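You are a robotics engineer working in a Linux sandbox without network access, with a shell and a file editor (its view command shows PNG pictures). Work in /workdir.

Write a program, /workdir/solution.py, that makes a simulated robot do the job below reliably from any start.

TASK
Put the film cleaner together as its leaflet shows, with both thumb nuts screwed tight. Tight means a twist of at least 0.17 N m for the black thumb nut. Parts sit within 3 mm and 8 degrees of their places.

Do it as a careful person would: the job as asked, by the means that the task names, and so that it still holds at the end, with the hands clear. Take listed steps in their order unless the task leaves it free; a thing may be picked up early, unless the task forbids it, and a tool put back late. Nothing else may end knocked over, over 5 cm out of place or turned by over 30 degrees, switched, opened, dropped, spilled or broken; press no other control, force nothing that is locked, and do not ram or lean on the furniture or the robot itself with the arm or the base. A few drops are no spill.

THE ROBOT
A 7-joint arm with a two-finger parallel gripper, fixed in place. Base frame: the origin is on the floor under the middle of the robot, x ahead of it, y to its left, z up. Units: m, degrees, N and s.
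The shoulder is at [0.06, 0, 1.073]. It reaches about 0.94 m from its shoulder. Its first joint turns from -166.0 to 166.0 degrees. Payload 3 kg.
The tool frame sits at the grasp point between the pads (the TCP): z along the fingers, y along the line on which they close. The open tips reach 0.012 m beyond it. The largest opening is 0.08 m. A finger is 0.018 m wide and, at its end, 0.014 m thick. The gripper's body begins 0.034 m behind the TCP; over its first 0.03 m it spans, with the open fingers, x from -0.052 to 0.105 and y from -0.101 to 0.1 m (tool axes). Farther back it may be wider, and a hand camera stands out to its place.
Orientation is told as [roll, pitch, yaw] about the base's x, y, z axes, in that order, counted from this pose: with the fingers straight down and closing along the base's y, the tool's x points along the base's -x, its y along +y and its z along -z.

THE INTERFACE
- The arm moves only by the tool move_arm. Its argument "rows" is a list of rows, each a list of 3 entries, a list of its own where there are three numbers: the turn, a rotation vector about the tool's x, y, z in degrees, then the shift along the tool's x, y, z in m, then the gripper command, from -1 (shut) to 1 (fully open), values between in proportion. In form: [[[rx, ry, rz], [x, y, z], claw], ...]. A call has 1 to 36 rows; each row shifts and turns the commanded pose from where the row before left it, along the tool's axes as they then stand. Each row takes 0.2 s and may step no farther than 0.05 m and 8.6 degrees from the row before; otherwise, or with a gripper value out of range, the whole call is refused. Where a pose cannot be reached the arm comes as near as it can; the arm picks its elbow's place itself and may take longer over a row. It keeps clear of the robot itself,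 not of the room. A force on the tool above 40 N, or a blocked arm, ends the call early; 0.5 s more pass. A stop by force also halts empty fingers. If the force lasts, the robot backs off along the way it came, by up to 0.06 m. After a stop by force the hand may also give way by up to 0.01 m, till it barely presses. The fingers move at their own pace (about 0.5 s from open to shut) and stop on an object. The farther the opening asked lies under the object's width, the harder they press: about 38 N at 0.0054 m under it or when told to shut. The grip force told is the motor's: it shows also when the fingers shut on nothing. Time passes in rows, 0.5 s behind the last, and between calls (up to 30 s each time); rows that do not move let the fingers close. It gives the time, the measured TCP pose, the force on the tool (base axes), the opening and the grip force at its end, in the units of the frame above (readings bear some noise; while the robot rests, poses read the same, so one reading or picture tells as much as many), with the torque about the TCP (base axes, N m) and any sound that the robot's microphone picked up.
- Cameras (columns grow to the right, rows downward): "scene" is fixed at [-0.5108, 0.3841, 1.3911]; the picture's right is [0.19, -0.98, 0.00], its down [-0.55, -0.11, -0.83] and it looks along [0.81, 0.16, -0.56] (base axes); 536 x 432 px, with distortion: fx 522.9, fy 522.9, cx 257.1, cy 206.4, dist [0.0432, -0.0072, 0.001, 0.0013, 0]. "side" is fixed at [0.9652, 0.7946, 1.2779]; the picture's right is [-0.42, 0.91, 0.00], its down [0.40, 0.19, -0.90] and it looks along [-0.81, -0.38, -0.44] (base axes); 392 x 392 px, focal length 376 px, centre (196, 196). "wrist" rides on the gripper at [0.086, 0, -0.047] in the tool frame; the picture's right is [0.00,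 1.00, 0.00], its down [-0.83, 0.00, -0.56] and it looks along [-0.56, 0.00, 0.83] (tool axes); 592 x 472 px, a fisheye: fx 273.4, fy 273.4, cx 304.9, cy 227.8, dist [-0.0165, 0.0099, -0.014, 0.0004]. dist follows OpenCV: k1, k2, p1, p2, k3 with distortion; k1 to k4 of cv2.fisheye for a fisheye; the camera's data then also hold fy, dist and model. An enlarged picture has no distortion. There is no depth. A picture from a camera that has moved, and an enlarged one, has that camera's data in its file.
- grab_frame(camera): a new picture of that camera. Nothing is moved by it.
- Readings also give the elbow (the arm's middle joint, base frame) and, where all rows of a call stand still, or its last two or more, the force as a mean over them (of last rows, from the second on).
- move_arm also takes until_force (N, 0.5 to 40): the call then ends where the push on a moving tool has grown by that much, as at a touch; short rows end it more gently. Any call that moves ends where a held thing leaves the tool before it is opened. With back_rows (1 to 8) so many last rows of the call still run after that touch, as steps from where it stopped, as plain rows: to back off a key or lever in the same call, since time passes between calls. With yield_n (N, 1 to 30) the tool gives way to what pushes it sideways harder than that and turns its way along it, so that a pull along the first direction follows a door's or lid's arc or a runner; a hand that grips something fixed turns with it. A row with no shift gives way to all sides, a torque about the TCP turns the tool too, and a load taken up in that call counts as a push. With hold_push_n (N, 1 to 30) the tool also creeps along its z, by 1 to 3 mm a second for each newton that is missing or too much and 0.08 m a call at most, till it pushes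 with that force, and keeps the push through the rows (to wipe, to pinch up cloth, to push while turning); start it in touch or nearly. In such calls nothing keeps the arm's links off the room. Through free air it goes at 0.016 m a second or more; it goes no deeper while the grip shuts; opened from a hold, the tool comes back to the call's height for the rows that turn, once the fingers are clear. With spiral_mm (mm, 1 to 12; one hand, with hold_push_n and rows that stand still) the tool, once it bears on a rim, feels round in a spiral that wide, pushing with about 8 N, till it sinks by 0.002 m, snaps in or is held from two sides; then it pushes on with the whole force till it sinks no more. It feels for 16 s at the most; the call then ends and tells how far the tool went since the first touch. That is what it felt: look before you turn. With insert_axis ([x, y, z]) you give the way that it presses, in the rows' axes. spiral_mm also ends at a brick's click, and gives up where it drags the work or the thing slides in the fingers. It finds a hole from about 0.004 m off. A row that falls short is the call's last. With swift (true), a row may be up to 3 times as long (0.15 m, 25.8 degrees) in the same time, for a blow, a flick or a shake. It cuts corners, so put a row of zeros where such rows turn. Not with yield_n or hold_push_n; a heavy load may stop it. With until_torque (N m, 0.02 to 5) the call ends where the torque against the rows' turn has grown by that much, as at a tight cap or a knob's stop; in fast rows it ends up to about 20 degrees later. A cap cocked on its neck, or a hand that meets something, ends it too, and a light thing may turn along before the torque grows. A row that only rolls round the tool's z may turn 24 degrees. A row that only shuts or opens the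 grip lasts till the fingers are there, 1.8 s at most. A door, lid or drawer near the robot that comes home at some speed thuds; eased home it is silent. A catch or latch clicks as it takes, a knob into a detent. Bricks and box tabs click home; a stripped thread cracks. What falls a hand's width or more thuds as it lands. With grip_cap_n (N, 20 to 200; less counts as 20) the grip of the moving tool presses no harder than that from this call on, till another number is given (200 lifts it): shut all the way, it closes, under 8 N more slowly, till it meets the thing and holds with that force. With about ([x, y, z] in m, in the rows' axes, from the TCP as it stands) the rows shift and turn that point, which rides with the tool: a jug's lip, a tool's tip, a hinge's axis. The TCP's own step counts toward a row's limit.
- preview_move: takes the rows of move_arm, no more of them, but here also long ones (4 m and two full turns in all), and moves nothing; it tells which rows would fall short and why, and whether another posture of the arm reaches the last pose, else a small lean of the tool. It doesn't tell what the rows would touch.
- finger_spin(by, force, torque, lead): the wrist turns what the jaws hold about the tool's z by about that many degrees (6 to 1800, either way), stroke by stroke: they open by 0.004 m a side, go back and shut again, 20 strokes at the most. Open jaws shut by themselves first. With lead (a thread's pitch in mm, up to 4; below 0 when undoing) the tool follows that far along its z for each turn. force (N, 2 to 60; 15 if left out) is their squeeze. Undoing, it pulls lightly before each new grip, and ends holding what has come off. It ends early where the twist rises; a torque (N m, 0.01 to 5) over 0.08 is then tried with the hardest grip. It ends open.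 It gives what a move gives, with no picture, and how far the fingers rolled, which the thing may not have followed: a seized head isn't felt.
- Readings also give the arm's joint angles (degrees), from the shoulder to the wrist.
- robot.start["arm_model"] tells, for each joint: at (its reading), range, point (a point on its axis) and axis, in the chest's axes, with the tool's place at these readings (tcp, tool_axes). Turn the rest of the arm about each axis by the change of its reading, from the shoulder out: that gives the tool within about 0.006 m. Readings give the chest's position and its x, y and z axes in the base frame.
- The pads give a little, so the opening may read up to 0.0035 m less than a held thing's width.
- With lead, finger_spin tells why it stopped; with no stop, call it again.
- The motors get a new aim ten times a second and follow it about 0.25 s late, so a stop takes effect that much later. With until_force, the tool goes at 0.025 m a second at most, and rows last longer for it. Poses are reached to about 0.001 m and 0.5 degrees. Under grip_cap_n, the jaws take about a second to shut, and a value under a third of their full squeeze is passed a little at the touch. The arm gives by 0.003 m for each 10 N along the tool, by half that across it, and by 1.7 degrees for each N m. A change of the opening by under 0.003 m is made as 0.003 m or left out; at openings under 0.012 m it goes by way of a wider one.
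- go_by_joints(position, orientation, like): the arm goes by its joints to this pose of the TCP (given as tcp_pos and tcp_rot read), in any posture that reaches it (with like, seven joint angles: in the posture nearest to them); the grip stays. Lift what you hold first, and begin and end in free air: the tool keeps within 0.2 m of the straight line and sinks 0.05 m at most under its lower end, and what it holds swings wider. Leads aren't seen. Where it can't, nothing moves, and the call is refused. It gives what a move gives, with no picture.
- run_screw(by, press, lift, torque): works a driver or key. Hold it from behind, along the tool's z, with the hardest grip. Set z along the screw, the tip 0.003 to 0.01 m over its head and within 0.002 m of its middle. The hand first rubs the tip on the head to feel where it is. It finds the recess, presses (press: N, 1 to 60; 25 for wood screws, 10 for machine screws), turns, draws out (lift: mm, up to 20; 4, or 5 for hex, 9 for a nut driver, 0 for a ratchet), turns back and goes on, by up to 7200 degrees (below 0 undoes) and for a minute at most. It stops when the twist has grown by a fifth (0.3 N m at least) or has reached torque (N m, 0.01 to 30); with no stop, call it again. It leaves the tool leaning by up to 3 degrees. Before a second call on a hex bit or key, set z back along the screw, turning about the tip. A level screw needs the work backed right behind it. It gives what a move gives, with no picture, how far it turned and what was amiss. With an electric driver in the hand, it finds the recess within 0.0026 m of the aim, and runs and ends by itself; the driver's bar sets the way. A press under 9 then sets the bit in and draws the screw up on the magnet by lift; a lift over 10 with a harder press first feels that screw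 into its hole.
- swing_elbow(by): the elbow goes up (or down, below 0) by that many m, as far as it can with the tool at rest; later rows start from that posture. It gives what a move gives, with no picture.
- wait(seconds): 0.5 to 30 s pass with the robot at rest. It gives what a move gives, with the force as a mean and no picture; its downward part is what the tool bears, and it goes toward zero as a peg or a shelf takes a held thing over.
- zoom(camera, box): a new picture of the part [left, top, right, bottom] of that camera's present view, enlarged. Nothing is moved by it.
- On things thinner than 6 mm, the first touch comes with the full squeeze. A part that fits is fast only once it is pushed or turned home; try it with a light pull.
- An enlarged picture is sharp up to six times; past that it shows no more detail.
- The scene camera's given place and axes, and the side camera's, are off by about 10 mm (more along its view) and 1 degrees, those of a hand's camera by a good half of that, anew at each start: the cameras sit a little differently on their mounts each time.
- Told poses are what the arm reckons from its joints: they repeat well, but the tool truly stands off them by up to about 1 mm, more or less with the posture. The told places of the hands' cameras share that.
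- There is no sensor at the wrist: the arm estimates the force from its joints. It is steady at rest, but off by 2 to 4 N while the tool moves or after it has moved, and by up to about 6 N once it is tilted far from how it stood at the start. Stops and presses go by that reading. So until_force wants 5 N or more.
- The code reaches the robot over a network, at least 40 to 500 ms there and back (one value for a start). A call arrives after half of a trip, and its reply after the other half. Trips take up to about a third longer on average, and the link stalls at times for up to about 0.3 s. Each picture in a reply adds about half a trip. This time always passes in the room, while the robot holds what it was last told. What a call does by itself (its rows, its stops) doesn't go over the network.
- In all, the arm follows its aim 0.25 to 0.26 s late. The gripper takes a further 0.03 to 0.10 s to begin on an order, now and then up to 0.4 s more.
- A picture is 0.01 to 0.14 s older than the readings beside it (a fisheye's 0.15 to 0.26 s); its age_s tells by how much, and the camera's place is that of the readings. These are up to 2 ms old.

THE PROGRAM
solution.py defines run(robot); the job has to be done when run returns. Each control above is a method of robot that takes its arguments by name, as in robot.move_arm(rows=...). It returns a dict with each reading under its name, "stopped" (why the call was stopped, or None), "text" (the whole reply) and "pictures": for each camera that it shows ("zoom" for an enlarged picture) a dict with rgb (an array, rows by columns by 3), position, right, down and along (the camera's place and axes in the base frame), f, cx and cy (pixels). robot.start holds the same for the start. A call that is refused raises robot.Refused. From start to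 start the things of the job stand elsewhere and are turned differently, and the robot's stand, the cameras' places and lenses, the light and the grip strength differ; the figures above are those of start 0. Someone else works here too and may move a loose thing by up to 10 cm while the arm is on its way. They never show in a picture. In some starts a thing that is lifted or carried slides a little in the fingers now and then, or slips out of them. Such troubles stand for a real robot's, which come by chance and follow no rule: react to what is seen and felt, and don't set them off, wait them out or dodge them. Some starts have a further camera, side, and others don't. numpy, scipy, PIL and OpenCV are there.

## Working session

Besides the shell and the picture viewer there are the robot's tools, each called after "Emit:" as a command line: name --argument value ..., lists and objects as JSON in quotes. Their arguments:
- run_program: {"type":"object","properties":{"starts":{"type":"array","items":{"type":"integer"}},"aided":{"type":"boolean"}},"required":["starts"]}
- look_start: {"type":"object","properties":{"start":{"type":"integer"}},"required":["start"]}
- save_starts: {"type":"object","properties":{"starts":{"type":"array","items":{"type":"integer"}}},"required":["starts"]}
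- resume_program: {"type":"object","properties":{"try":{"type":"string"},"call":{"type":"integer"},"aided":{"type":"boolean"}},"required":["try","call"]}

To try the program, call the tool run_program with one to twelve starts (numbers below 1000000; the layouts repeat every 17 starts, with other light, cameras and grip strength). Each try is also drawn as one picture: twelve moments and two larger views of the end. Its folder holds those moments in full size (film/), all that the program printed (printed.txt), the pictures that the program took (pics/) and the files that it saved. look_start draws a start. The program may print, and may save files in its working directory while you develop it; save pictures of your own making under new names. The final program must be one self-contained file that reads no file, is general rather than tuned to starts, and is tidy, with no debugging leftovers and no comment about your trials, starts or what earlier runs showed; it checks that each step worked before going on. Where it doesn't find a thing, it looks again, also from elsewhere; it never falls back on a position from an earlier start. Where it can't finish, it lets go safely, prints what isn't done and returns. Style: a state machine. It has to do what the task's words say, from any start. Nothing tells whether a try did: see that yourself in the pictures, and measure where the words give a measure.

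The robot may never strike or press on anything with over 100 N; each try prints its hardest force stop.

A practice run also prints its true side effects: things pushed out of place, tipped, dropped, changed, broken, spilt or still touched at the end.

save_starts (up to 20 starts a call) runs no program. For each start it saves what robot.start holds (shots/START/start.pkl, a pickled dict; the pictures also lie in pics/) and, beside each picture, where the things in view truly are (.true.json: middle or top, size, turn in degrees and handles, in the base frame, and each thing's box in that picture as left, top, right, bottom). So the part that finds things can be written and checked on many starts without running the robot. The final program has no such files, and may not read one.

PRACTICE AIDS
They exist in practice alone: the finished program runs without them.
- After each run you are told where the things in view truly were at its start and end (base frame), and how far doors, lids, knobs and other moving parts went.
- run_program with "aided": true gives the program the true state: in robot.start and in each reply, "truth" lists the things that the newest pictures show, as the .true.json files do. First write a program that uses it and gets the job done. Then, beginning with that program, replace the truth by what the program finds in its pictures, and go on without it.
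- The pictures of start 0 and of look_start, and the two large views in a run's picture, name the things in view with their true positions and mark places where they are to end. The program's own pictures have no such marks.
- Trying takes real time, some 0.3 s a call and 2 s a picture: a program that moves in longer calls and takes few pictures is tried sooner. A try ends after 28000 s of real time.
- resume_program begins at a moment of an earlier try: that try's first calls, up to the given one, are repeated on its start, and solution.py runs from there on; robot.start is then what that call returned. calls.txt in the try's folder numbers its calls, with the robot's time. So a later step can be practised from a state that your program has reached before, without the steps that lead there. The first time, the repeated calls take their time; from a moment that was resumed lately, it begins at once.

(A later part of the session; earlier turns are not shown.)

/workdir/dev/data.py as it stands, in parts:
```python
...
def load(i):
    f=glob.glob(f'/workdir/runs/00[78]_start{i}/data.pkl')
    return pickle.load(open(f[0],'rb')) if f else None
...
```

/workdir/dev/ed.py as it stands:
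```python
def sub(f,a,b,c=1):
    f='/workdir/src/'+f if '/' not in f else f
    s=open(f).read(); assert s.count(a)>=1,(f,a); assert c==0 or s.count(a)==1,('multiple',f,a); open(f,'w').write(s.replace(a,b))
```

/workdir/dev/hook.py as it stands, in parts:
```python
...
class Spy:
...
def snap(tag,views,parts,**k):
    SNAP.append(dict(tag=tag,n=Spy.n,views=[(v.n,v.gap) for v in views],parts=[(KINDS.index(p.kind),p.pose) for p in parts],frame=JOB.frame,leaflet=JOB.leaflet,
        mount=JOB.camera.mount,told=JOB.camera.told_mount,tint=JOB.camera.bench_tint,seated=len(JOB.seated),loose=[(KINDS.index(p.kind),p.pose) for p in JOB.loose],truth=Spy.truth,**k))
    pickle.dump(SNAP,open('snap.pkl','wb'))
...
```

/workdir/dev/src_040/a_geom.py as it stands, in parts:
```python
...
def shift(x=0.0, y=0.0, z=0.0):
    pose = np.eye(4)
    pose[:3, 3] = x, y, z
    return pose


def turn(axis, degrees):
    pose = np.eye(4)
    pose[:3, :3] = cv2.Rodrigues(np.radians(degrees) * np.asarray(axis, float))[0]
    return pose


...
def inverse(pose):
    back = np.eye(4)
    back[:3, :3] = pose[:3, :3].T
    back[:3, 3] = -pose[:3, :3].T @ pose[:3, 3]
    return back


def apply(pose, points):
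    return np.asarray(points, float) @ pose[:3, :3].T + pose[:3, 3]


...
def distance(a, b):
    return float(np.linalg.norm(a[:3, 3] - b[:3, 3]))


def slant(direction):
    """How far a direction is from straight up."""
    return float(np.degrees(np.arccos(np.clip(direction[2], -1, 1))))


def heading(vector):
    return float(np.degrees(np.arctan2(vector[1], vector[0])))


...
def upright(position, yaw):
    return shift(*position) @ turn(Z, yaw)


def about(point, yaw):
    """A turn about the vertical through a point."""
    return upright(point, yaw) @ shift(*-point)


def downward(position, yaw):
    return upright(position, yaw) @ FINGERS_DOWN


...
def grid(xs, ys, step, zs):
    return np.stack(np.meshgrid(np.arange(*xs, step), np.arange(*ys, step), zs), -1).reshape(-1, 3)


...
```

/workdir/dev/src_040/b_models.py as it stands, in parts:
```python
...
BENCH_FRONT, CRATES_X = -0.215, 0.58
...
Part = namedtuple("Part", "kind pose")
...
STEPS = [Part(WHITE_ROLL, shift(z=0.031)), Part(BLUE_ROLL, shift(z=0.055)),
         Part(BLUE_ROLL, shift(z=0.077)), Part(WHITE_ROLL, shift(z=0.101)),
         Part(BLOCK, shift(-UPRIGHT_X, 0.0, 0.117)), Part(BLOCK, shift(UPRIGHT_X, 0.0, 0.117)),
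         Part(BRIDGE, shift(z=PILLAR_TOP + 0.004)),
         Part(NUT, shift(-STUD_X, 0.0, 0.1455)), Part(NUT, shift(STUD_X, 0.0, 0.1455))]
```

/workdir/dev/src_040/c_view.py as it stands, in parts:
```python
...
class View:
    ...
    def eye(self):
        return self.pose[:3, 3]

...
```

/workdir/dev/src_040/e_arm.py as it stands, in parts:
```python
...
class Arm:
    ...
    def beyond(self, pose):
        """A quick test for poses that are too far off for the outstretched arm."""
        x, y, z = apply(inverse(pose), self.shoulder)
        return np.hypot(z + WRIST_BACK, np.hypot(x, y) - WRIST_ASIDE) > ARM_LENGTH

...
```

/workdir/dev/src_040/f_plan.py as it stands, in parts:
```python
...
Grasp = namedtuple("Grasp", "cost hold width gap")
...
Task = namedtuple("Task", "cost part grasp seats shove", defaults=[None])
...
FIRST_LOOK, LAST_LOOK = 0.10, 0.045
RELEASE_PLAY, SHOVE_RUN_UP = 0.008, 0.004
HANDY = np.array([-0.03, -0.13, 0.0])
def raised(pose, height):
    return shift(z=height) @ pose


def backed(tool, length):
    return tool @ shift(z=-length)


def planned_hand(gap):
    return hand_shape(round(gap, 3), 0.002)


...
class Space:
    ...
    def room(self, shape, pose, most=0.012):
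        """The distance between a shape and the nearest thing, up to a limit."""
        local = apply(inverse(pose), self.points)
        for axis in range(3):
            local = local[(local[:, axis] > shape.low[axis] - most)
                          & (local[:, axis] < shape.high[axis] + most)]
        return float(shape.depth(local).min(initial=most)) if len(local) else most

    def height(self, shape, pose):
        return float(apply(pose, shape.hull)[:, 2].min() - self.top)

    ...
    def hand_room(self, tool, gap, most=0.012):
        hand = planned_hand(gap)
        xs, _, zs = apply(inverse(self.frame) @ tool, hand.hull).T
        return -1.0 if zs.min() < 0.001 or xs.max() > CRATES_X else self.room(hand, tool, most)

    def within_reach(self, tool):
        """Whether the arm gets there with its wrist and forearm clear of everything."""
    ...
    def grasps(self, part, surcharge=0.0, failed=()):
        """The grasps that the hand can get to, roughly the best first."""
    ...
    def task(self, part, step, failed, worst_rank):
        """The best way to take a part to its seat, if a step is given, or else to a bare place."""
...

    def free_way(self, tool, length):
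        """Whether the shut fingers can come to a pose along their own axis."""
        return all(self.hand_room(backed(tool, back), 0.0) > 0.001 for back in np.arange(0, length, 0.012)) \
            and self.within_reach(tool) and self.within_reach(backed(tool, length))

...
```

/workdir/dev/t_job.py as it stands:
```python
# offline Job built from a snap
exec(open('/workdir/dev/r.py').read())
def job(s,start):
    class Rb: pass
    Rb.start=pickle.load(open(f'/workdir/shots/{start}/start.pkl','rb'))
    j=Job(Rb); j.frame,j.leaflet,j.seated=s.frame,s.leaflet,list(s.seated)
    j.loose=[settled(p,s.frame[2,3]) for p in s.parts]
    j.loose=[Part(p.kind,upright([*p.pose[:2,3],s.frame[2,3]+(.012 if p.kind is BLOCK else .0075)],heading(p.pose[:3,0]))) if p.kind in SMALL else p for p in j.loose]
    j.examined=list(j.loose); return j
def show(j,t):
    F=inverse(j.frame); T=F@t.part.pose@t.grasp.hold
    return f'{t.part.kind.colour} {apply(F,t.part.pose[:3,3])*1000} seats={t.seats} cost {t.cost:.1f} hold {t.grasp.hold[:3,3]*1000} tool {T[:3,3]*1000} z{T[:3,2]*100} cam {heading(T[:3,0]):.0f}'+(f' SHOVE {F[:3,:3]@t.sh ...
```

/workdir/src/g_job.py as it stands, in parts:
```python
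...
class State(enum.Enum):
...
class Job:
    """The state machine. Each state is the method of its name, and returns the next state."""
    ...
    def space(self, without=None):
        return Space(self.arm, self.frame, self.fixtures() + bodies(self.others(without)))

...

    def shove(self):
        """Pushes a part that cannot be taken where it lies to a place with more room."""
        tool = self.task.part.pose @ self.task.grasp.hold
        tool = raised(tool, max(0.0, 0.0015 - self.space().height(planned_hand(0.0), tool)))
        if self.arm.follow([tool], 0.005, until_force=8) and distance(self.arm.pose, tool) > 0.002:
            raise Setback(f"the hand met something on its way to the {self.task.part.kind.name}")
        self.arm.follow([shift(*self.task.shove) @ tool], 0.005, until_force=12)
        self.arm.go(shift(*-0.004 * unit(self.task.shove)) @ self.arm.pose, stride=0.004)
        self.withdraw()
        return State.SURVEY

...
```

```bash
cd /workdir; export OMP_NUM_THREADS=1; python3 - <<'E'
exec(open('dev/ed.py').read())
s=open('src/f_plan.py').read()
a=s.index('    def free_way(self'); b=s.index('    def shove(self')
new='''    def free_way(self, tool, gap, length):
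        """Whether the fingers can come to a pose along their own axis."""
        return all(self.hand_room(backed(tool, back), gap) > 0.001 for back in np.arange(0, length, 0.012)) \\
            and self.within_reach(tool) and self.within_reach(backed(tool, length))

    def behind(self, part, spot, direction):
        """Poses and gaps that put the shut fingers, or one of the open ones, behind a spot of a part."""
        body = apply(part.pose, part.kind.shape.hull)
        leans = [np.eye(4)] + [turn(turn(Z, way)[:3, 0], lean) for lean in (12, 25, 38) for way in range(0, 360, 45)]
        for lean, side, yaw, depth in itertools.product(leans, (0, -1, 1), range(0, 360, 90), (0.008, 0.002)):
            gap = 0.08 * abs(side)
            tool = upright(spot, heading(direction)) @ lean @ downward(np.zeros(3), yaw) @ shift(y=-0.047 * side)
            sink = max(spot[2] - depth, self.top + 0.0015) - apply(tool, planned_hand(gap).hull)[:, 2].min()
            tool = tool @ shift(z=sink / tool[2, 2])
            low = apply(tool, planned_hand(gap).skin)
            low = low[low[:, 2] < body[:, 2].max() + 0.002]
            tips = low[np.linalg.norm(low - apply(tool, 0.047 * side * Y), axis=1) < 0.045]
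            if tips[:, 2].min(initial=9) < spot[2]:
                back = shift(*direction * (np.min(body @ direction) - np.max(tips @ direction) - SHOVE_RUN_UP))
                clear = part.kind.shape.depth(apply(inverse(part.pose) @ back, low)).min() > 0.002
                if clear and not self.arm.beyond(back @ tool) and self.free_way(back @ tool, gap, FIRST_LOOK):
                    yield back @ tool, gap

    def shoves(self, part, bare, spot, direction, pivot):
        """Shoves of a part at a spot, by their length; the part slides, or swings about a pivot."""
        shape, ends = part.kind.shape, []
        snug = min(0.0, bare.room(shape, raised(part.pose, 0.003))) - 0.002
        for length in np.arange(0.01, 0.125 if pivot is None else 0.075, 0.01):
            move = shift(*length * direction)
            if pivot is not None:
                move = about(pivot, heading(spot + length * direction - pivot) - heading(spot - pivot))
            if bare.room(shape, raised(move @ part.pose, 0.003)) < snug or \\
                    apply(inverse(self.frame) @ move @ part.pose, shape.hull)[:, 1].min() < BENCH_FRONT + 0.03:
                break
            ends.append(move @ part.pose)
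        crowded = np.cumsum([self.room(shape, raised(end, 0.003)) < -0.001 for end in ends]) > 0
        done, grasp = 0, None
        for tool, gap in self.behind(part, spot, direction) if len(ends) > 1 else ():
            for count, end in enumerate(ends, 1):
                vector = (0.01 * count + SHOVE_RUN_UP) * direction
                if self.hand_room(shift(*vector) @ tool, gap) < 0.001:
                    break
                if count > done and count % 2 == 0 and self.free_way(shift(*vector) @ tool, gap, 0.04):
                    done, barely, grasp = count, grasp is None, next(bare.grasps(Part(part.kind, end)), None)
                    cost = grasp.cost + 0.05 * count if grasp else 20 + 30 * distance(end, self.frame @ shift(*HANDY))
                    cost += 0.03 * slant(-tool[:3, 2]) + 3 * (crowded[count - 1] + barely)
                    yield Task(cost, part, Grasp(cost, inverse(part.pose) @ tool, 0.0, gap), False, vector)
            if done >= len(ends) - 1:
                return

'''
open('src/f_plan.py','w').write(s[:a]+new+s[b:])
sub('src/g_job.py',"self.space().height(planned_hand(0.0), tool)))","self.space().height(planned_hand(self.task.grasp.gap), tool)))")
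E
sed -n 60,221p src/a_geom.py | grep -n "class Shape" -A75 | head -110
(timeout 1500 python3 dev/t_map.py nut 0 > /tmp/map_nut2.txt 2>&1 &) ; (timeout 1500 python3 dev/t_map.py block 0 > /tmp/map_block2.txt 2>&1 &); sleep 500; cat /tmp/map_nut2.txt /tmp/map_block2.txt
```

```text
101:class Shape:
102-    """Several solids, with points along their edges and all over their skin."""
103-
104-    def __init__(self, solids, spacing=0.002):
105-        self.solids, self.spacing = solids, spacing
106-        self.corners = np.vstack([s.corners for s in solids])
107-        self.low, self.high = self.corners.min(axis=0), self.corners.max(axis=0)
108-        self.planes = np.vstack([s.planes for s in solids])
109-        self.first_plane = np.cumsum([0] + [len(s.planes) for s in solids[:-1]])
110-        rows = []
111-        for solid in solids:
112-            for a, b, left, right in solid.edges if solid.drawn else []:
113-                count = max(1, round(np.linalg.norm(b - a) / spacing))
114-                rows += [np.r_[a + (b - a) * (k + 0.5) / count, unit(b - a), left, right,
115-                               -1 if solid.hollow else 1, solid.steel] for k in range(count)]
116-        rows = np.reshape(rows, (-1, 16))
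117-        self.points, self.tangents, self.left, self.right, self.sense, self.steel = np.split(
118-            rows, [3, 6, 10, 14, 15], axis=1)
119-        self.sharp = np.sum(self.left[:, :3] * self.right[:, :3], axis=1) < 0.84
120-
121-    @functools.cached_property
122-    def hull(self):
123-        return self.corners[ConvexHull(self.corners).vertices]
124-
125-    @functools.cached_property
126-    def skin(self):
127-        points = []
128-        for a, b, c in np.vstack([s.triangles for s in self.solids]):
129-            n = int(np.linalg.norm([b - a, c - a, c - b], axis=1).max() / self.spacing) + 1
130-            i, j = np.triu_indices(n + 1)
131-            points.append(a + np.outer(i / n, b - a) + np.outer(1 - j / n, c - a))
132-        points = np.vstack(points)
133-        return points[np.unique(np.round(points / (2 * self.spacing)), axis=0, return_index=True)[1]]
134-
135-    def hides(self, eye, points, swell=-0.0002):
136-        """Which points the shape hides from the eye (all in the shape's frame)."""
137-        rays = points - eye + 1e-12
138-        near, far = (self.low - swell - eye) / rays, (self.high + swell - eye) / rays
139-        hit = np.minimum(near, far).max(axis=1, initial=0.0) < np.maximum(near, far).min(axis=1, initial=1.0)
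140-        if hit.any():
141-            slope = rays[hit] @ self.planes[:, :3].T
142-            slope[np.abs(slope) < 1e-12] = 1e-12
143-            crossing = (swell - self.planes[:, :3] @ eye - self.planes[:, 3]) / slope
144-            enter = np.maximum.reduceat(np.where(slope < 0, crossing, 0.0), self.first_plane, axis=1)
145-            leave = np.minimum.reduceat(np.where(slope > 0, crossing, 1.0), self.first_plane, axis=1)
146-            hit[hit] = np.any(np.maximum(enter, 0.0) < np.minimum(leave, 1.0), axis=1)
147-        return hit
148-
149-    def depth(self, points):
150-        """How far the points lie outside the shape (a lower bound; below zero inside)."""
151-        heights = points @ self.planes[:, :3].T + self.planes[:, 3]
152-        return np.maximum.reduceat(heights, self.first_plane, axis=1).min(axis=1)
153-
154-    def outline(self, eye):
155-        """Edge points seen from the eye, their tangents, outward normals on the rim, and which are steel."""
156-        left = self.left[:, :3] @ eye + self.left[:, 3] > 0
157-        right = self.right[:, :3] @ eye + self.right[:, 3] > 0
158-        rim = left ^ right
159-        seen = np.flatnonzero(rim | (self.sharp & left))
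160-        seen = seen[~self.hides(eye, self.points[seen])]
161-        outward = unit(self.left[seen, :3] + self.right[seen, :3]) * (rim[:, None] * self.sense)[seen]
162-        return self.points[seen], self.tangents[seen], outward, self.steel[seen, 0] > 0
  64 s.sss?..s..............s...  .. 133s
  53 .s..ss.s.......s...........  .. 214s
  43 X..???                   .s  .. 260s
  32 X....X ?X  X.......X ??. ss  .. 352s
  21 .ssX?X ?X   X.XXX.X   ?s s?  .. 480s
  64 ss.s.........s...........ss  .. 62s
  53 .sssss.ss..ss..s.....s...ss  .. 192s
  43 ?....?  .               ...  .. 211s
  32 .s..ss ..  sX???..?X ss. s.  .. 318s
  21 .s.... sX       ??    X. s.  .. 367s
  10 ..sss.                   ss  .. 404s
  -0 ss....                   s.  .. 430s
 -11 .....s                   .s  .. 448s
```

```bash
cd /workdir; cat dev/x_hoist.py dev/wrapper.py; grep -n "left the tool" runs/039_start306/log.txt | cut -c1-80; grep -n "SURVEY 8\|SHOVE\|  lie" runs/039_start306/log.txt | cut -c1-170 | head -14; sleep 300; cat /tmp/map_nut2.txt /tmp/map_block2.txt
```

```text
exec(open('/workdir/dev/hook.py').read())
def run(robot):
    st=robot.start
    if True:
        s0=pickle.load(open('/workdir/shots/115/start.pkl','rb'))
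        class R: start=s0
        arm=Arm(R); arm.robot=robot; arm.reading=st
    else: arm=Arm(robot)
    def show(*t): print(*t,np.array(arm.reading['joint angles']),np.array(arm.reading['elbow'])*1000,np.array(arm.reading['tcp_pos'])*1000,arm.reading['tcp_rot'],arm.force,arm.reading.get('stopped'))
    show('start'); print(arm.forward(np.array(arm.reading['joint angles']))[0][:3,3]*1000)
    arm.hoist(1.07); show('hoisted')
    high=arm.comfortable(np.r_[0.4,0.29,1.07])
    arm.take_posture(high); show('posture'); print(arm.twisted())
exec(open('/workdir/dev/hook.py').read())
90:[186   390]    > move_arm {} stopped in row 6: the held thing left the tool; 
91:[186   390]   !! Setback('the arm stopped: stopped in row 6: the held thing l
140:[281   580]    > move_arm {} stopped in row 19: the held thing left the tool
141:[281   580]   !! Setback('the arm stopped: stopped in row 19: the held thing
275:[560  1316]    > move_arm {} stopped in row 14: the held thing left the tool
276:[560  1316]   !! Setback('the arm stopped: stopped in row 14: the held thing
131:[269   557]   lie 0.94 rank 0 [311.6 202.4  12.8] yaw 100.4 xz 1.6 tilt 1.6 ERR [-0.2 -0.2  0.1] dyaw -0.4 ttilt 0 1.6s
147:[297   620]   lie 0.92 rank 0 [ 32.1 154.7  12.7] yaw 50.1 xz -0.5 tilt 1.2 ERR [-0.6 -0.6 -0.1] dyaw 0.2 ttilt 0 1.4s
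167:[335   704]   lie 0.82 rank 3 [ 18.1 136.1  12.3] yaw 152.5 xz -0.6 tilt 179.2 ERR [-0.5 -0.2 -0.5] dyaw -0.4 ttilt 180 1.3s
182:[369   778]   lie 0.78 rank 3 [ 30.5 111.5  11.8] yaw 89.7 xz 0.0 tilt 180.0 ERR [-0.1  0.2 -0.9] dyaw -0.2 ttilt 180 1.6s
197:[402   853]   lie 0.90 rank 1 [ -93.5 -129.9    9.4] yaw 115.0 xz -87.8 tilt 90.9 ERR [ 0.5 -0.4 -0.4] dyaw -64.9 ttilt 90 1.5s
234:[475  1006]   lie 0.92 rank 0 [267.3 134.3   7.6] yaw 2.9 xz 0.5 tilt 0.6 ERR [-0.4 -0.4 -0.2] dyaw 3.0 ttilt 0 1.0s
262:[535  1265] SURVEY 8
266:[548  1294]   lie 0.97 rank 0 [ 141.6 -155.5    8.0] yaw 23.4 xz -0.0 tilt 0.4 ERR [-0.4 -0.5  0.2] dyaw -0.4 ttilt 0 0.9s
278:[562  1319] SURVEY 8
282:[575  1345]   lie 0.91 rank 2 [117.9 -29.5  10.8] yaw 123.1 xz 11.1 tilt 89.7 ERR [-0.3 -0.6 -0.9] dyaw -0.8 ttilt 90 1.2s
284:[575  1345]   task black seats=False cost 26.2 play 0 w 0 hold [-27.5  10.4 -17.3] tool [119.2 -63.3  15.6] z[-25.9  -0.0 -96.6] cam 0 SHOVE [-0.0 24.0  0.0] 4.5s
288:[581  1361] SHOVE 8
289:[586  1371] SURVEY 8
293:[600  1408]   lie 0.39 rank 1 [129.8  86.3   8.7] yaw 107.6 xz 10.8 tilt 46.3 ERR [ 12.5 103.2  -3.0] dyaw 3.7 ttilt 90 1.2s
  64 s.sss?..s..............s...  .. 133s
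  53 .s..ss.s.......s...........  .. 214s
  43 X..???                   .s  .. 260s
  32 X....X ?X  X.......X ??. ss  .. 352s
  21 .ssX?X ?X   X.XXX.X   ?s s?  .. 480s
  10 ?..?s?                   s.  .. 522s
  -0 s.ss.?                   s?  s. 579s
 -11 .s..?s                   ss  .. 626s
 -22 ....ss ?X   XXXXXXXX  Xs ss  .. 749s
  64 ss.s.........s...........ss  .. 62s
  53 .sssss.ss..ss..s.....s...ss  .. 192s
  43 ?....?  .               ...  .. 211s
  32 .s..ss ..  sX???..?X ss. s.  .. 318s
  21 .s.... sX       ??    X. s.  .. 367s
  10 ..sss.                   ss  .. 404s
  -0 ss....                   s.  .. 430s
 -11 .....s                   .s  .. 448s
 -22 s...s. .X  X          Xs s.  s. 502s
 -32 .....s .?? XXXX.X?.. s.. ..  s. 598s
 -43 ...s..   .     .         ..  s. 619s
 -54 ............s...ss.s..s....  .. 686s
 -64 ............ss...s........s  .. 742s
{'.': 169, 's': 58, '?': 11, 'X': 12}
```

Emit:
save_starts --starts '[306]'

```text
shots/306: start.pkl, pics/000_scene.true.json, pics/000_wrist.true.json, pics/000_side.true.json
```

```bash
cd /workdir; cat > dev/x_resume.py <<'E'
# resume a hooked try at SURVEY with the state of its last snap before CALL
exec(open('/workdir/dev/hook.py').read())
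def run(robot):
    global JOB
    st=robot.start; s0=pickle.load(open(f'/workdir/shots/{START}/start.pkl','rb'))
    spy=Spy(robot); spy.start=s0
    j=JOB=Job(spy); j.arm.reading=st; j.arm.claw=st['finger_gap']/.04-1
    e=[e for e in pickle.load(open(f'/workdir/runs/{TRY}/snap.pkl','rb')) if e['n']<=CALL][-1]
    j.frame,j.leaflet=e['frame'],e['leaflet']; j.camera.mount=e['mount']; j.camera.bench_tint=e['tint']
    j.camera.bench=apply(j.frame,grid((-0.18,0.40),(-0.20,0.20),0.005,[0.0]))
    j.seated=[Part(s.kind,j.frame@s.pose) for s in STEPS[:e['seated']]]
    j.free_arm=lambda:State.SURVEY
    j.run()
E
cat > solution.py <<'E'
START,TRY,CALL=306,'039_start306',586
exec(open('/workdir/dev/x_resume.py').read())
E
cat /tmp/map_nut2.txt | tail -5
```

```text
  21 .ssX?X ?X   X.XXX.X   ?s s?  .. 480s
  10 ?..?s?                   s.  .. 522s
  -0 s.ss.?                   s?  s. 579s
 -11 .s..?s                   ss  .. 626s
 -22 ....ss ?X   XXXXXXXX  Xs ss  .. 749s
```

Emit:
resume_program --try "039_start306" --call 586 --aided true

```text
start 306: the program ran to its end; ended at 1886 s after 175 calls; force stops 0; side effects: none; picture: runs/042_start306/film.png
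truly, at the start (base frame, m): white adhesive roll middle [0.416, 0.41, 0.753], turned 164.0 degrees; blue tacky roll middle [0.205, 0.491, 0.751], turned 61.0 degrees; blue tacky roll middle [0.046, 0.614, 0.751], turned -174.0 degrees; white adhesive roll middle [0.262, 0.729, 0.753], turned 165.0 degrees; red pressure block middle [0.132, 0.715, 0.752], turned -130.0 degrees; red pressure block middle [0.411, 0.763, 0.752], turned -79.0 degrees; yellow bridge middle [0.103, 0.648, 0.744], turned 8.0 degrees; black thumb nut middle [0.242, 0.405, 0.747], turned -66.0 degrees; black thumb nut middle [0.367, 0.695, 0.747], turned 90.0 degrees; green driver card middle [-0.122, 0.571, 0.766], turned 0.0 degrees; green driver card middle [-0.122, 0.605, 0.766], turned 0.0 degrees; blue pattern card middle [-0.122, 0.639, 0.766], turned 0.0 degrees; purple blade fuse middle [-0.135, 0.516, 0.755], turned 0.0 degrees; purple blade fuse middle [-0.135, 0.482, 0.755], turned 0.0 degrees; purple blade fuse middle [-0.135, 0.448, 0.755], turned 0.0 degrees; green driver card middle [-0.122, 0.673, 0.766], turned 0.0 degrees
truly, at the end (base frame, m): white adhesive roll middle [0.099, 0.56, 0.77], turned -180.0 degrees; blue tacky roll middle [0.1, 0.56, 0.794], turned -180.0 degrees; blue tacky roll middle [0.1, 0.56, 0.816], turned -180.0 degrees; white adhesive roll middle [0.1, 0.56, 0.84], turned -180.0 degrees; red pressure block middle [0.038, 0.561, 0.856], turned 0.0 degrees; red pressure block middle [0.162, 0.561, 0.856], turned -180.0 degrees; yellow bridge middle [0.099, 0.56, 0.873], turned 180.0 degrees; black thumb nut middle [0.188, 0.56, 0.885], turned -45.0 degrees; black thumb nut middle [0.012, 0.56, 0.885], turned 153.0 degrees; purple blade fuse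 middle [-0.135, 0.448, 0.755], turned 0.0 degrees; green driver card middle [-0.122, 0.571, 0.766], turned 0.0 degrees; purple blade fuse middle [-0.135, 0.482, 0.755], turned 0.0 degrees; purple blade fuse middle [-0.135, 0.414, 0.755], turned 0.0 degrees; purple blade fuse middle [-0.135, 0.516, 0.755], turned 0.0 degrees; green driver card middle [-0.122, 0.605, 0.766], turned 0.0 degrees; blue pattern card middle [-0.122, 0.639, 0.766], turned 0.0 degrees
The film cleaner is put together, and both thumb nuts are tight.
```

```bash
cd /workdir; ls runs | tail -3; cut -c1-200 runs/042_start306/log.txt | head -70; cat /tmp/map_nut2.txt | tail -5
```

```text
040_start409
040_start410
042_start306
[  0     0] SURVEY 8
[  9  1388]   found 1 in 4 views 1.8s: black [112 -12   7]
[  9  1388] PLAN 8
[  9  1388] EXAMINE 8
[ 14  1404]   lie 0.94 rank 2 [116.7 -16.8  11.5] yaw 133.4 xz 10.7 tilt 89.8 ERR [-0.6  0.1 -0.2] dyaw -0.5 ttilt 90 1.1s
[ 14  1404] PLAN 8
[ 14  1404]   task black seats=False cost 2.2 play 80 w 0 hold [-16.6   8.4 -13.5] tool [119.2 -39.1  16.7] z[-42.3  -0.0 -90.6] cam -0 SHOVE [   0.0 -124.0    0.0] 7.5s
[ 14  1404] APPROACH 8
[ 17  1418]   near 0.94 moved [ 0.6 -0.2  0.0] 0.7 ERR [-0.0 -0.1 -0.2] dyaw 0.1 ttilt 90
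[ 19  1421]   near 0.90 moved [ 0.7 -0.2  0.2] 1.1 ERR [ 0.1 -0.0  0.0] dyaw 0.5 ttilt 90
[ 19  1421] SHOVE 8
[ 24  1435] SURVEY 8
[ 33  1451]   found 1 in 4 views 1.5s: black [ 122 -125    9]
[ 33  1451] PLAN 8
[ 33  1451] EXAMINE 8
[ 37  1464]   lie 0.95 rank 2 [ 122.4 -129.0   11.6] yaw -178.6 xz 8.6 tilt 90.1 ERR [ 0.3 -0.1 -0.1] dyaw -0.5 ttilt 90 1.1s
[ 37  1464] PLAN 8
[ 37  1464]   task black seats=False cost 8.6 play 16 w 23 hold [2.0 7.4 6.4] tool [ 121.4 -122.6   19.2] z[ 11.4 -15.6 -98.1] cam -90  1.9s
[ 37  1464] APPROACH 8
[ 41  1472]   near 0.94 moved [-0.4 -0.2  0.1] 0.1 ERR [-0.1 -0.3 -0.1] dyaw -0.5 ttilt 90
[ 43  1475]   near 0.94 moved [-0.5 -0.4  0.7] 0.2 ERR [-0.2 -0.5  0.6] dyaw -0.2 ttilt 90
[ 43  1475] GRIP 8
[ 47  1481]   held 0.90 moved [ 0.0 -0.0 -0.2] rot [ 0.2  0.5 -0.1] gap 0.0216 32.0 ERR [-0.7 -0.3  0.5] dyaw -0.1 ttilt 90
[ 48  1484] SET_DOWN 8
[ 50  1490]   held 0.96 moved [ 0.1  0.0 -0.0] rot [0.2 0.2 0.1] gap 0.0216 32.3 ERR [-0.1 -1.2 -0.6] dyaw -5.8 ttilt 45
[ 53  1496]    > move_arm {'until_force': 6} stopped in row 5: the force on the tool changed by as much as was asked; the commanded pose now lies on the row's line, as far along as the tool got None  
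[ 53  1496]   lowered, 1.1 above; err [ 0.4 -0.1  1.1] [ 0.0 -0.0 -0.0] F [ 0.7  1.1 -0.8] [ -29.4 -130.1   19.4] z[-56.5  14.4 -81.3] cam -15
[ 57  1501] SURVEY 8
[ 66  1517]   found 1 in 4 views 1.7s: black [ -33 -129   10]
[ 66  1517] PLAN 8
[ 66  1517] EXAMINE 8
[ 71  1534]    > go_by_joints {'position': [-0.06958027889021454, 0.5345414939351698, 1.0692586612006758], 'like': [103.62776950354852, 0.5469124389941147, -0.01540147164130826, 118.1383901164141, -0.
[ 73  1537]   lie 0.97 rank 1 [ -30.1 -130.0   10.6] yaw -98.2 xz 5.5 tilt 47.2 ERR [-0.1 -0.4 -0.1] dyaw -9.1 ttilt 47 1.0s
[ 73  1537] PLAN 8
[ 73  1537]   task black seats=False cost 4.9 play 16 w 23 hold [0.4 1.4 8.3] tool [ -35.0 -129.0   17.3] z[ 25.8   1.2 -96.6] cam -20  0.6s
[ 73  1537] APPROACH 8
[ 77  1546]   near 0.99 moved [-0.8 -0.1  0.1] 0.5 ERR [-0.9 -0.5  0.0] dyaw -9.6 ttilt 47
[ 79  1548]   near 0.97 moved [-0.9  0.0 -0.5] 0.4 ERR [-1.0 -0.4 -0.6] dyaw -9.4 ttilt 47
[ 79  1548] GRIP 8
[ 80  1552]    > move_arm {'until_force': 9} stopped in row 11: the force on the tool changed by as much as was asked; the commanded pose now lies on the row's line, as far along as the tool got None 
[ 83  1554]   held 0.94 moved [ 1.4 -0.0  0.3] rot [ 0.0 -0.3 -0.0] gap 0.0224 32.6 ERR [-0.6 -0.8  0.7] dyaw -9.3 ttilt 47
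[ 84  1557] SET_DOWN 8
[ 86  1564]    > go_by_joints {'position': [0.07321398437240928, 0.5498652412842508, 1.0692586612006758], 'like': [88.62405827724707, 0.5469124389940925, -0.015401471643884317, 118.13839011641419, -0.
[ 88  1568]   held 1.00 moved [ 0.0 -0.1 -0.0] rot [ 0.0 -0.2 -0.0] gap 0.0221 32.1 ERR [ 0.7 -0.7  0.6] dyaw 0.1 ttilt 0
[ 91  1574]    > move_arm {'until_force': 6} stopped in row 5: the force on the tool changed by as much as was asked; the commanded pose now lies on the row's line, as far along as the tool got None  
[ 91  1574]   lowered, 1.2 above; err [ 0.3 -0.2  1.2] [0.0 0.2 0.1] F [0.7 0.8 1.3] [ -29.7 -130.2   16.4] z[-52.0  13.8 -84.3] cam -15
[ 95  1579] SURVEY 8
[104  1597]   found 1 in 4 views 0.4s: black [ -31 -130    8]
[104  1597] PLAN 8
[104  1597] EXAMINE 8
[109  1613]   lie 0.94 rank 0 [ -30.4 -129.8    8.3] yaw 28.2 xz 0.1 tilt 0.5 ERR [ 0.5 -0.2  0.6] dyaw -1.7 ttilt 0 1.0s
[109  1613] PLAN 8
[109  1613]   task black seats=True cost 0.1 play 16 w 23 hold [0.0 0.0 8.7] tool [ -30.5 -129.8   17.0] z[   0.6   -0.7 -100.0] cam -137  0.4s
[109  1613] APPROACH 8
[112  1618]   near 0.97 moved [-0.5 -0.2  0.1] 1.9 ERR [-0.0 -0.4  0.7] dyaw 0.2 ttilt 0
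[114  1620]   near 0.97 moved [-0.5 -0.3  0.3] 1.9 ERR [-0.1 -0.5  0.8] dyaw 0.2 ttilt 0
[114  1620] GRIP 8
[118  1626]   held 0.93 moved [ 0.1 -0.1  0.0] rot [-0.3  0.0  0.0] gap 0.0224 31.9 ERR [-0.5 -0.6 -0.0] dyaw 0.4 ttilt 0
[119  1629] SEAT 8
[121  1634]   held 0.93 moved [ 0.0  0.0 -0.0] rot [-0.1  0.1  0.0] gap 0.0224 31.6 ERR [-0.0 -0.7 -0.2] dyaw -0.2 ttilt 0
[121  1634]   frame 0.94 [-0.2 -0.1  0.1] rot [-0.0 -0.0 -0.0]
[123  1638]    > move_arm {'until_force': 5} stopped in row 4: the force on the tool changed by as much as was asked; the commanded pose now lies on the row's line, as far along as the tool got None  
[124  1640]    > move_arm {'until_force': 5} stopped in row 4: the force on the tool changed by as much as was asked; the commanded pose now lies on the row's line, as far along as the tool got None  
[124  1640]   lowered, 1.5 above; err [0.1 0.0 1.5] [ 0.1  0.1 -0.0] F [ 1.5  3.3 -1.2] [ 87.7  -0.1 159.3] z[   0.3    0.7 -100.0] cam -45
[124  1640] START_THREAD 8
[128  1651] SPIN_DOWN 8
[132  1686]    > finger_spin {'by': 360, 'force': 20, 'torque': 0.22, 'lead': 1.0} None None 360.0 F [0.4, 0.9, -0.5] gap 0.0361 tcp [ 88.2  -0.7 154.6]
[133  1714]    > finger_spin {'by': 360, 'force': 20, 'torque': 0.22, 'lead': 1.0} None None 360.0 F [-0.1, 0.9, -2.2] gap 0.0367 tcp [ 88.0  -0.2 152.6]
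[135  1742]    > finger_spin {'by': 360, 'force': 20, 'torque': 0.22, 'lead': 1.0} None None 360.0 F [0.8, 1.0, -0.7] gap 0.0361 tcp [ 88.0  -0.4 153.3]
[137  1772]    > finger_spin {'by': 360, 'force': 20, 'torque': 0.22, 'lead': 1.0} None None 360.0 F [1.6, 2.1, -0.7] gap 0.035 tcp [ 87.9  -0.2 152.8]
 -32 ..s.s. s?  XXXXXXXXX ?.. ..  .. 881s
 -43 ......                   ..  .. 891s
 -54 ...s............ss.s..s.s.s  .. 969s
 -64 ............ss.............  .. 1010s
{'.': 158, 's': 46, '?': 20, 'X': 33}
```

```bash
cd /workdir; export OMP_NUM_THREADS=1; python3 dev/lint.py; (timeout 1200 python3 dev/t_rand.py 0:60 > /tmp/r1.txt 2>&1 &); (timeout 1200 python3 dev/t_rand.py 60:120 > /tmp/r2.txt 2>&1 &); sleep 10; for i in $(seq 110); do pgrep -f t_rand >/dev/null || break; sleep 5; done; cat /tmp/r1.txt /tmp/r2.txt | wc -l; grep -h "FAIL\|shove\|Error" /tmp/r1.txt /tmp/r2.txt | cut -c1-170
```

```text
once: ['check_seat', 'plan', 'final_check', 'start_thread', 'grip', 'give_up', 'examine', 'recover', 'survey', 'approach', 'find_frame', 'free_arm', 'spin_down', 'set_down']
outline {'_eye'}
attrs set()
blank []
120
ok   23 L 0 step 6 yellow [-4. 77.  4.] yaw 1 tilt 0 ['shoveyel', 'moveyel'] 10s
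FAIL 31 L 8 step 8 black [379. 240.  12.] yaw 154 tilt 90 ['shovebla'] 7s
ok   47 L 1 step 6 yellow [-58. 148.   4.] yaw -5 tilt 0 ['shoveyel'] 8s
ok   60 L 2 step 2 blue [252. 187.  11.] yaw 20 tilt 0 ['shoveblu'] 6s
ok   64 L 8 step 8 black [-146.  -31.   12.] yaw 40 tilt 90 ['shovebla', 'movebla', 'movebla'] 17s
ok   69 L 0 step 5 red [-167.   80.   12.] yaw -3 tilt 41 ['shovered', 'movered'] 6s
ok   73 L 14 step 4 red [-71. 175.   8.] yaw -52 tilt 90 ['shovered', 'movered', 'movered'] 18s
FAIL 77 L 0 step 7 black [-80. -26.  20.] yaw -61 tilt 46 [] 6s
ok   80 L 15 step 6 yellow [-156.   54.    4.] yaw 81 tilt 0 ['shoveyel'] 6s
ok   85 L 11 step 0 white [-141.  173.   13.] yaw -11 tilt 0 ['shovewhi'] 7s
FAIL 92 L 7 step 5 red [-40. -27.  19.] yaw -6 tilt 90 [] 6s
ok   96 L 14 step 6 yellow [-35.  80.   4.] yaw 10 tilt 0 ['shoveyel'] 9s
ok   97 L 2 step 6 yellow [ 4. 97.  4.] yaw -3 tilt 0 ['shoveyel'] 7s
FAIL 98 L 5 step 8 black [301. 315.  10.] yaw 156 tilt 46 ['shovebla'] 5s
FAIL 106 L 8 step 8 black [-125.   14.    8.] yaw 162 tilt 0 [] 8s
ok   108 L 0 step 7 black [-125.  180.   10.] yaw 91 tilt 46 ['shovebla', 'movebla'] 11s
```

```bash
cd /workdir; export OMP_NUM_THREADS=1; python3 dev/t_rand.py 31 98 106 | cut -c1-220; cp src/f_plan.py /tmp/f_plan.bak; sed -i 's/for lean in (12, 25, 38) for way in range(0, 360, 45)\]/for lean in (12, 25, 38, 50) for way in range(0, 360, 45)]/' src/f_plan.py;  python3 dev/t_rand.py 31 98 106 | cut -c1-220
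```

```text
black [379. 240.  12.] seats=False cost 40.7 hold [-70.  24. -29.] tool [432. 181.  17.] z[ 44.  44. -79.] cam 45 SHOVE [-17.  17.   0.]
   -> 2 [365. 254.  12.] [26. 97.  0.] [44. 90.  0.]
FAIL 31 L 8 step 8 black [379. 240.  12.] yaw 154 tilt 90 ['shovebla'] 8s
black [301. 315.  10.] seats=False cost 39.7 hold [-43.  31. -13.] tool [330. 268.  15.] z[-21.   0. -98.] cam -0 SHOVE [-24.   0.   0.]
   -> 1 [281. 315.  10.] [19. 69. 69.] [41. 59. 69.]
FAIL 98 L 5 step 8 black [301. 315.  10.] yaw 156 tilt 46 ['shovebla'] 5s
FAIL 106 L 8 step 8 black [-125.   14.    8.] yaw 162 tilt 0 [] 8s
black [379. 240.  12.] seats=False cost 40.7 hold [-70.  24. -29.] tool [432. 181.  17.] z[ 44.  44. -79.] cam 45 SHOVE [-17.  17.   0.]
   -> 2 [365. 254.  12.] [26. 97.  0.] [44. 90.  0.]
FAIL 31 L 8 step 8 black [379. 240.  12.] yaw 154 tilt 90 ['shovebla'] 9s
black [301. 315.  10.] seats=False cost 39.7 hold [-43.  31. -13.] tool [330. 268.  15.] z[-21.   0. -98.] cam -0 SHOVE [-24.   0.   0.]
   -> 1 [281. 315.  10.] [19. 69. 69.] [41. 59. 69.]
black [281. 315.  10.] seats=False cost 41.3 hold [-6. 16. 40.] tool [300. 326.  48.] z[-54.  54. -64.] cam 12 SHOVE [-0. 24.  0.]
   -> 1 [281. 335.  10.] [19. 69. 69.] [41. 59. 69.]
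FAIL 98 L 5 step 8 black [301. 315.  10.] yaw 156 tilt 46 ['shovebla', 'shovebla'] 8s
FAIL 106 L 8 step 8 black [-125.   14.    8.] yaw 162 tilt 0 [] 9s
```

```bash
cd /workdir; cp /tmp/f_plan.bak src/f_plan.py; cp dev/wrapper.py solution.py
```

```text
(no output)
```

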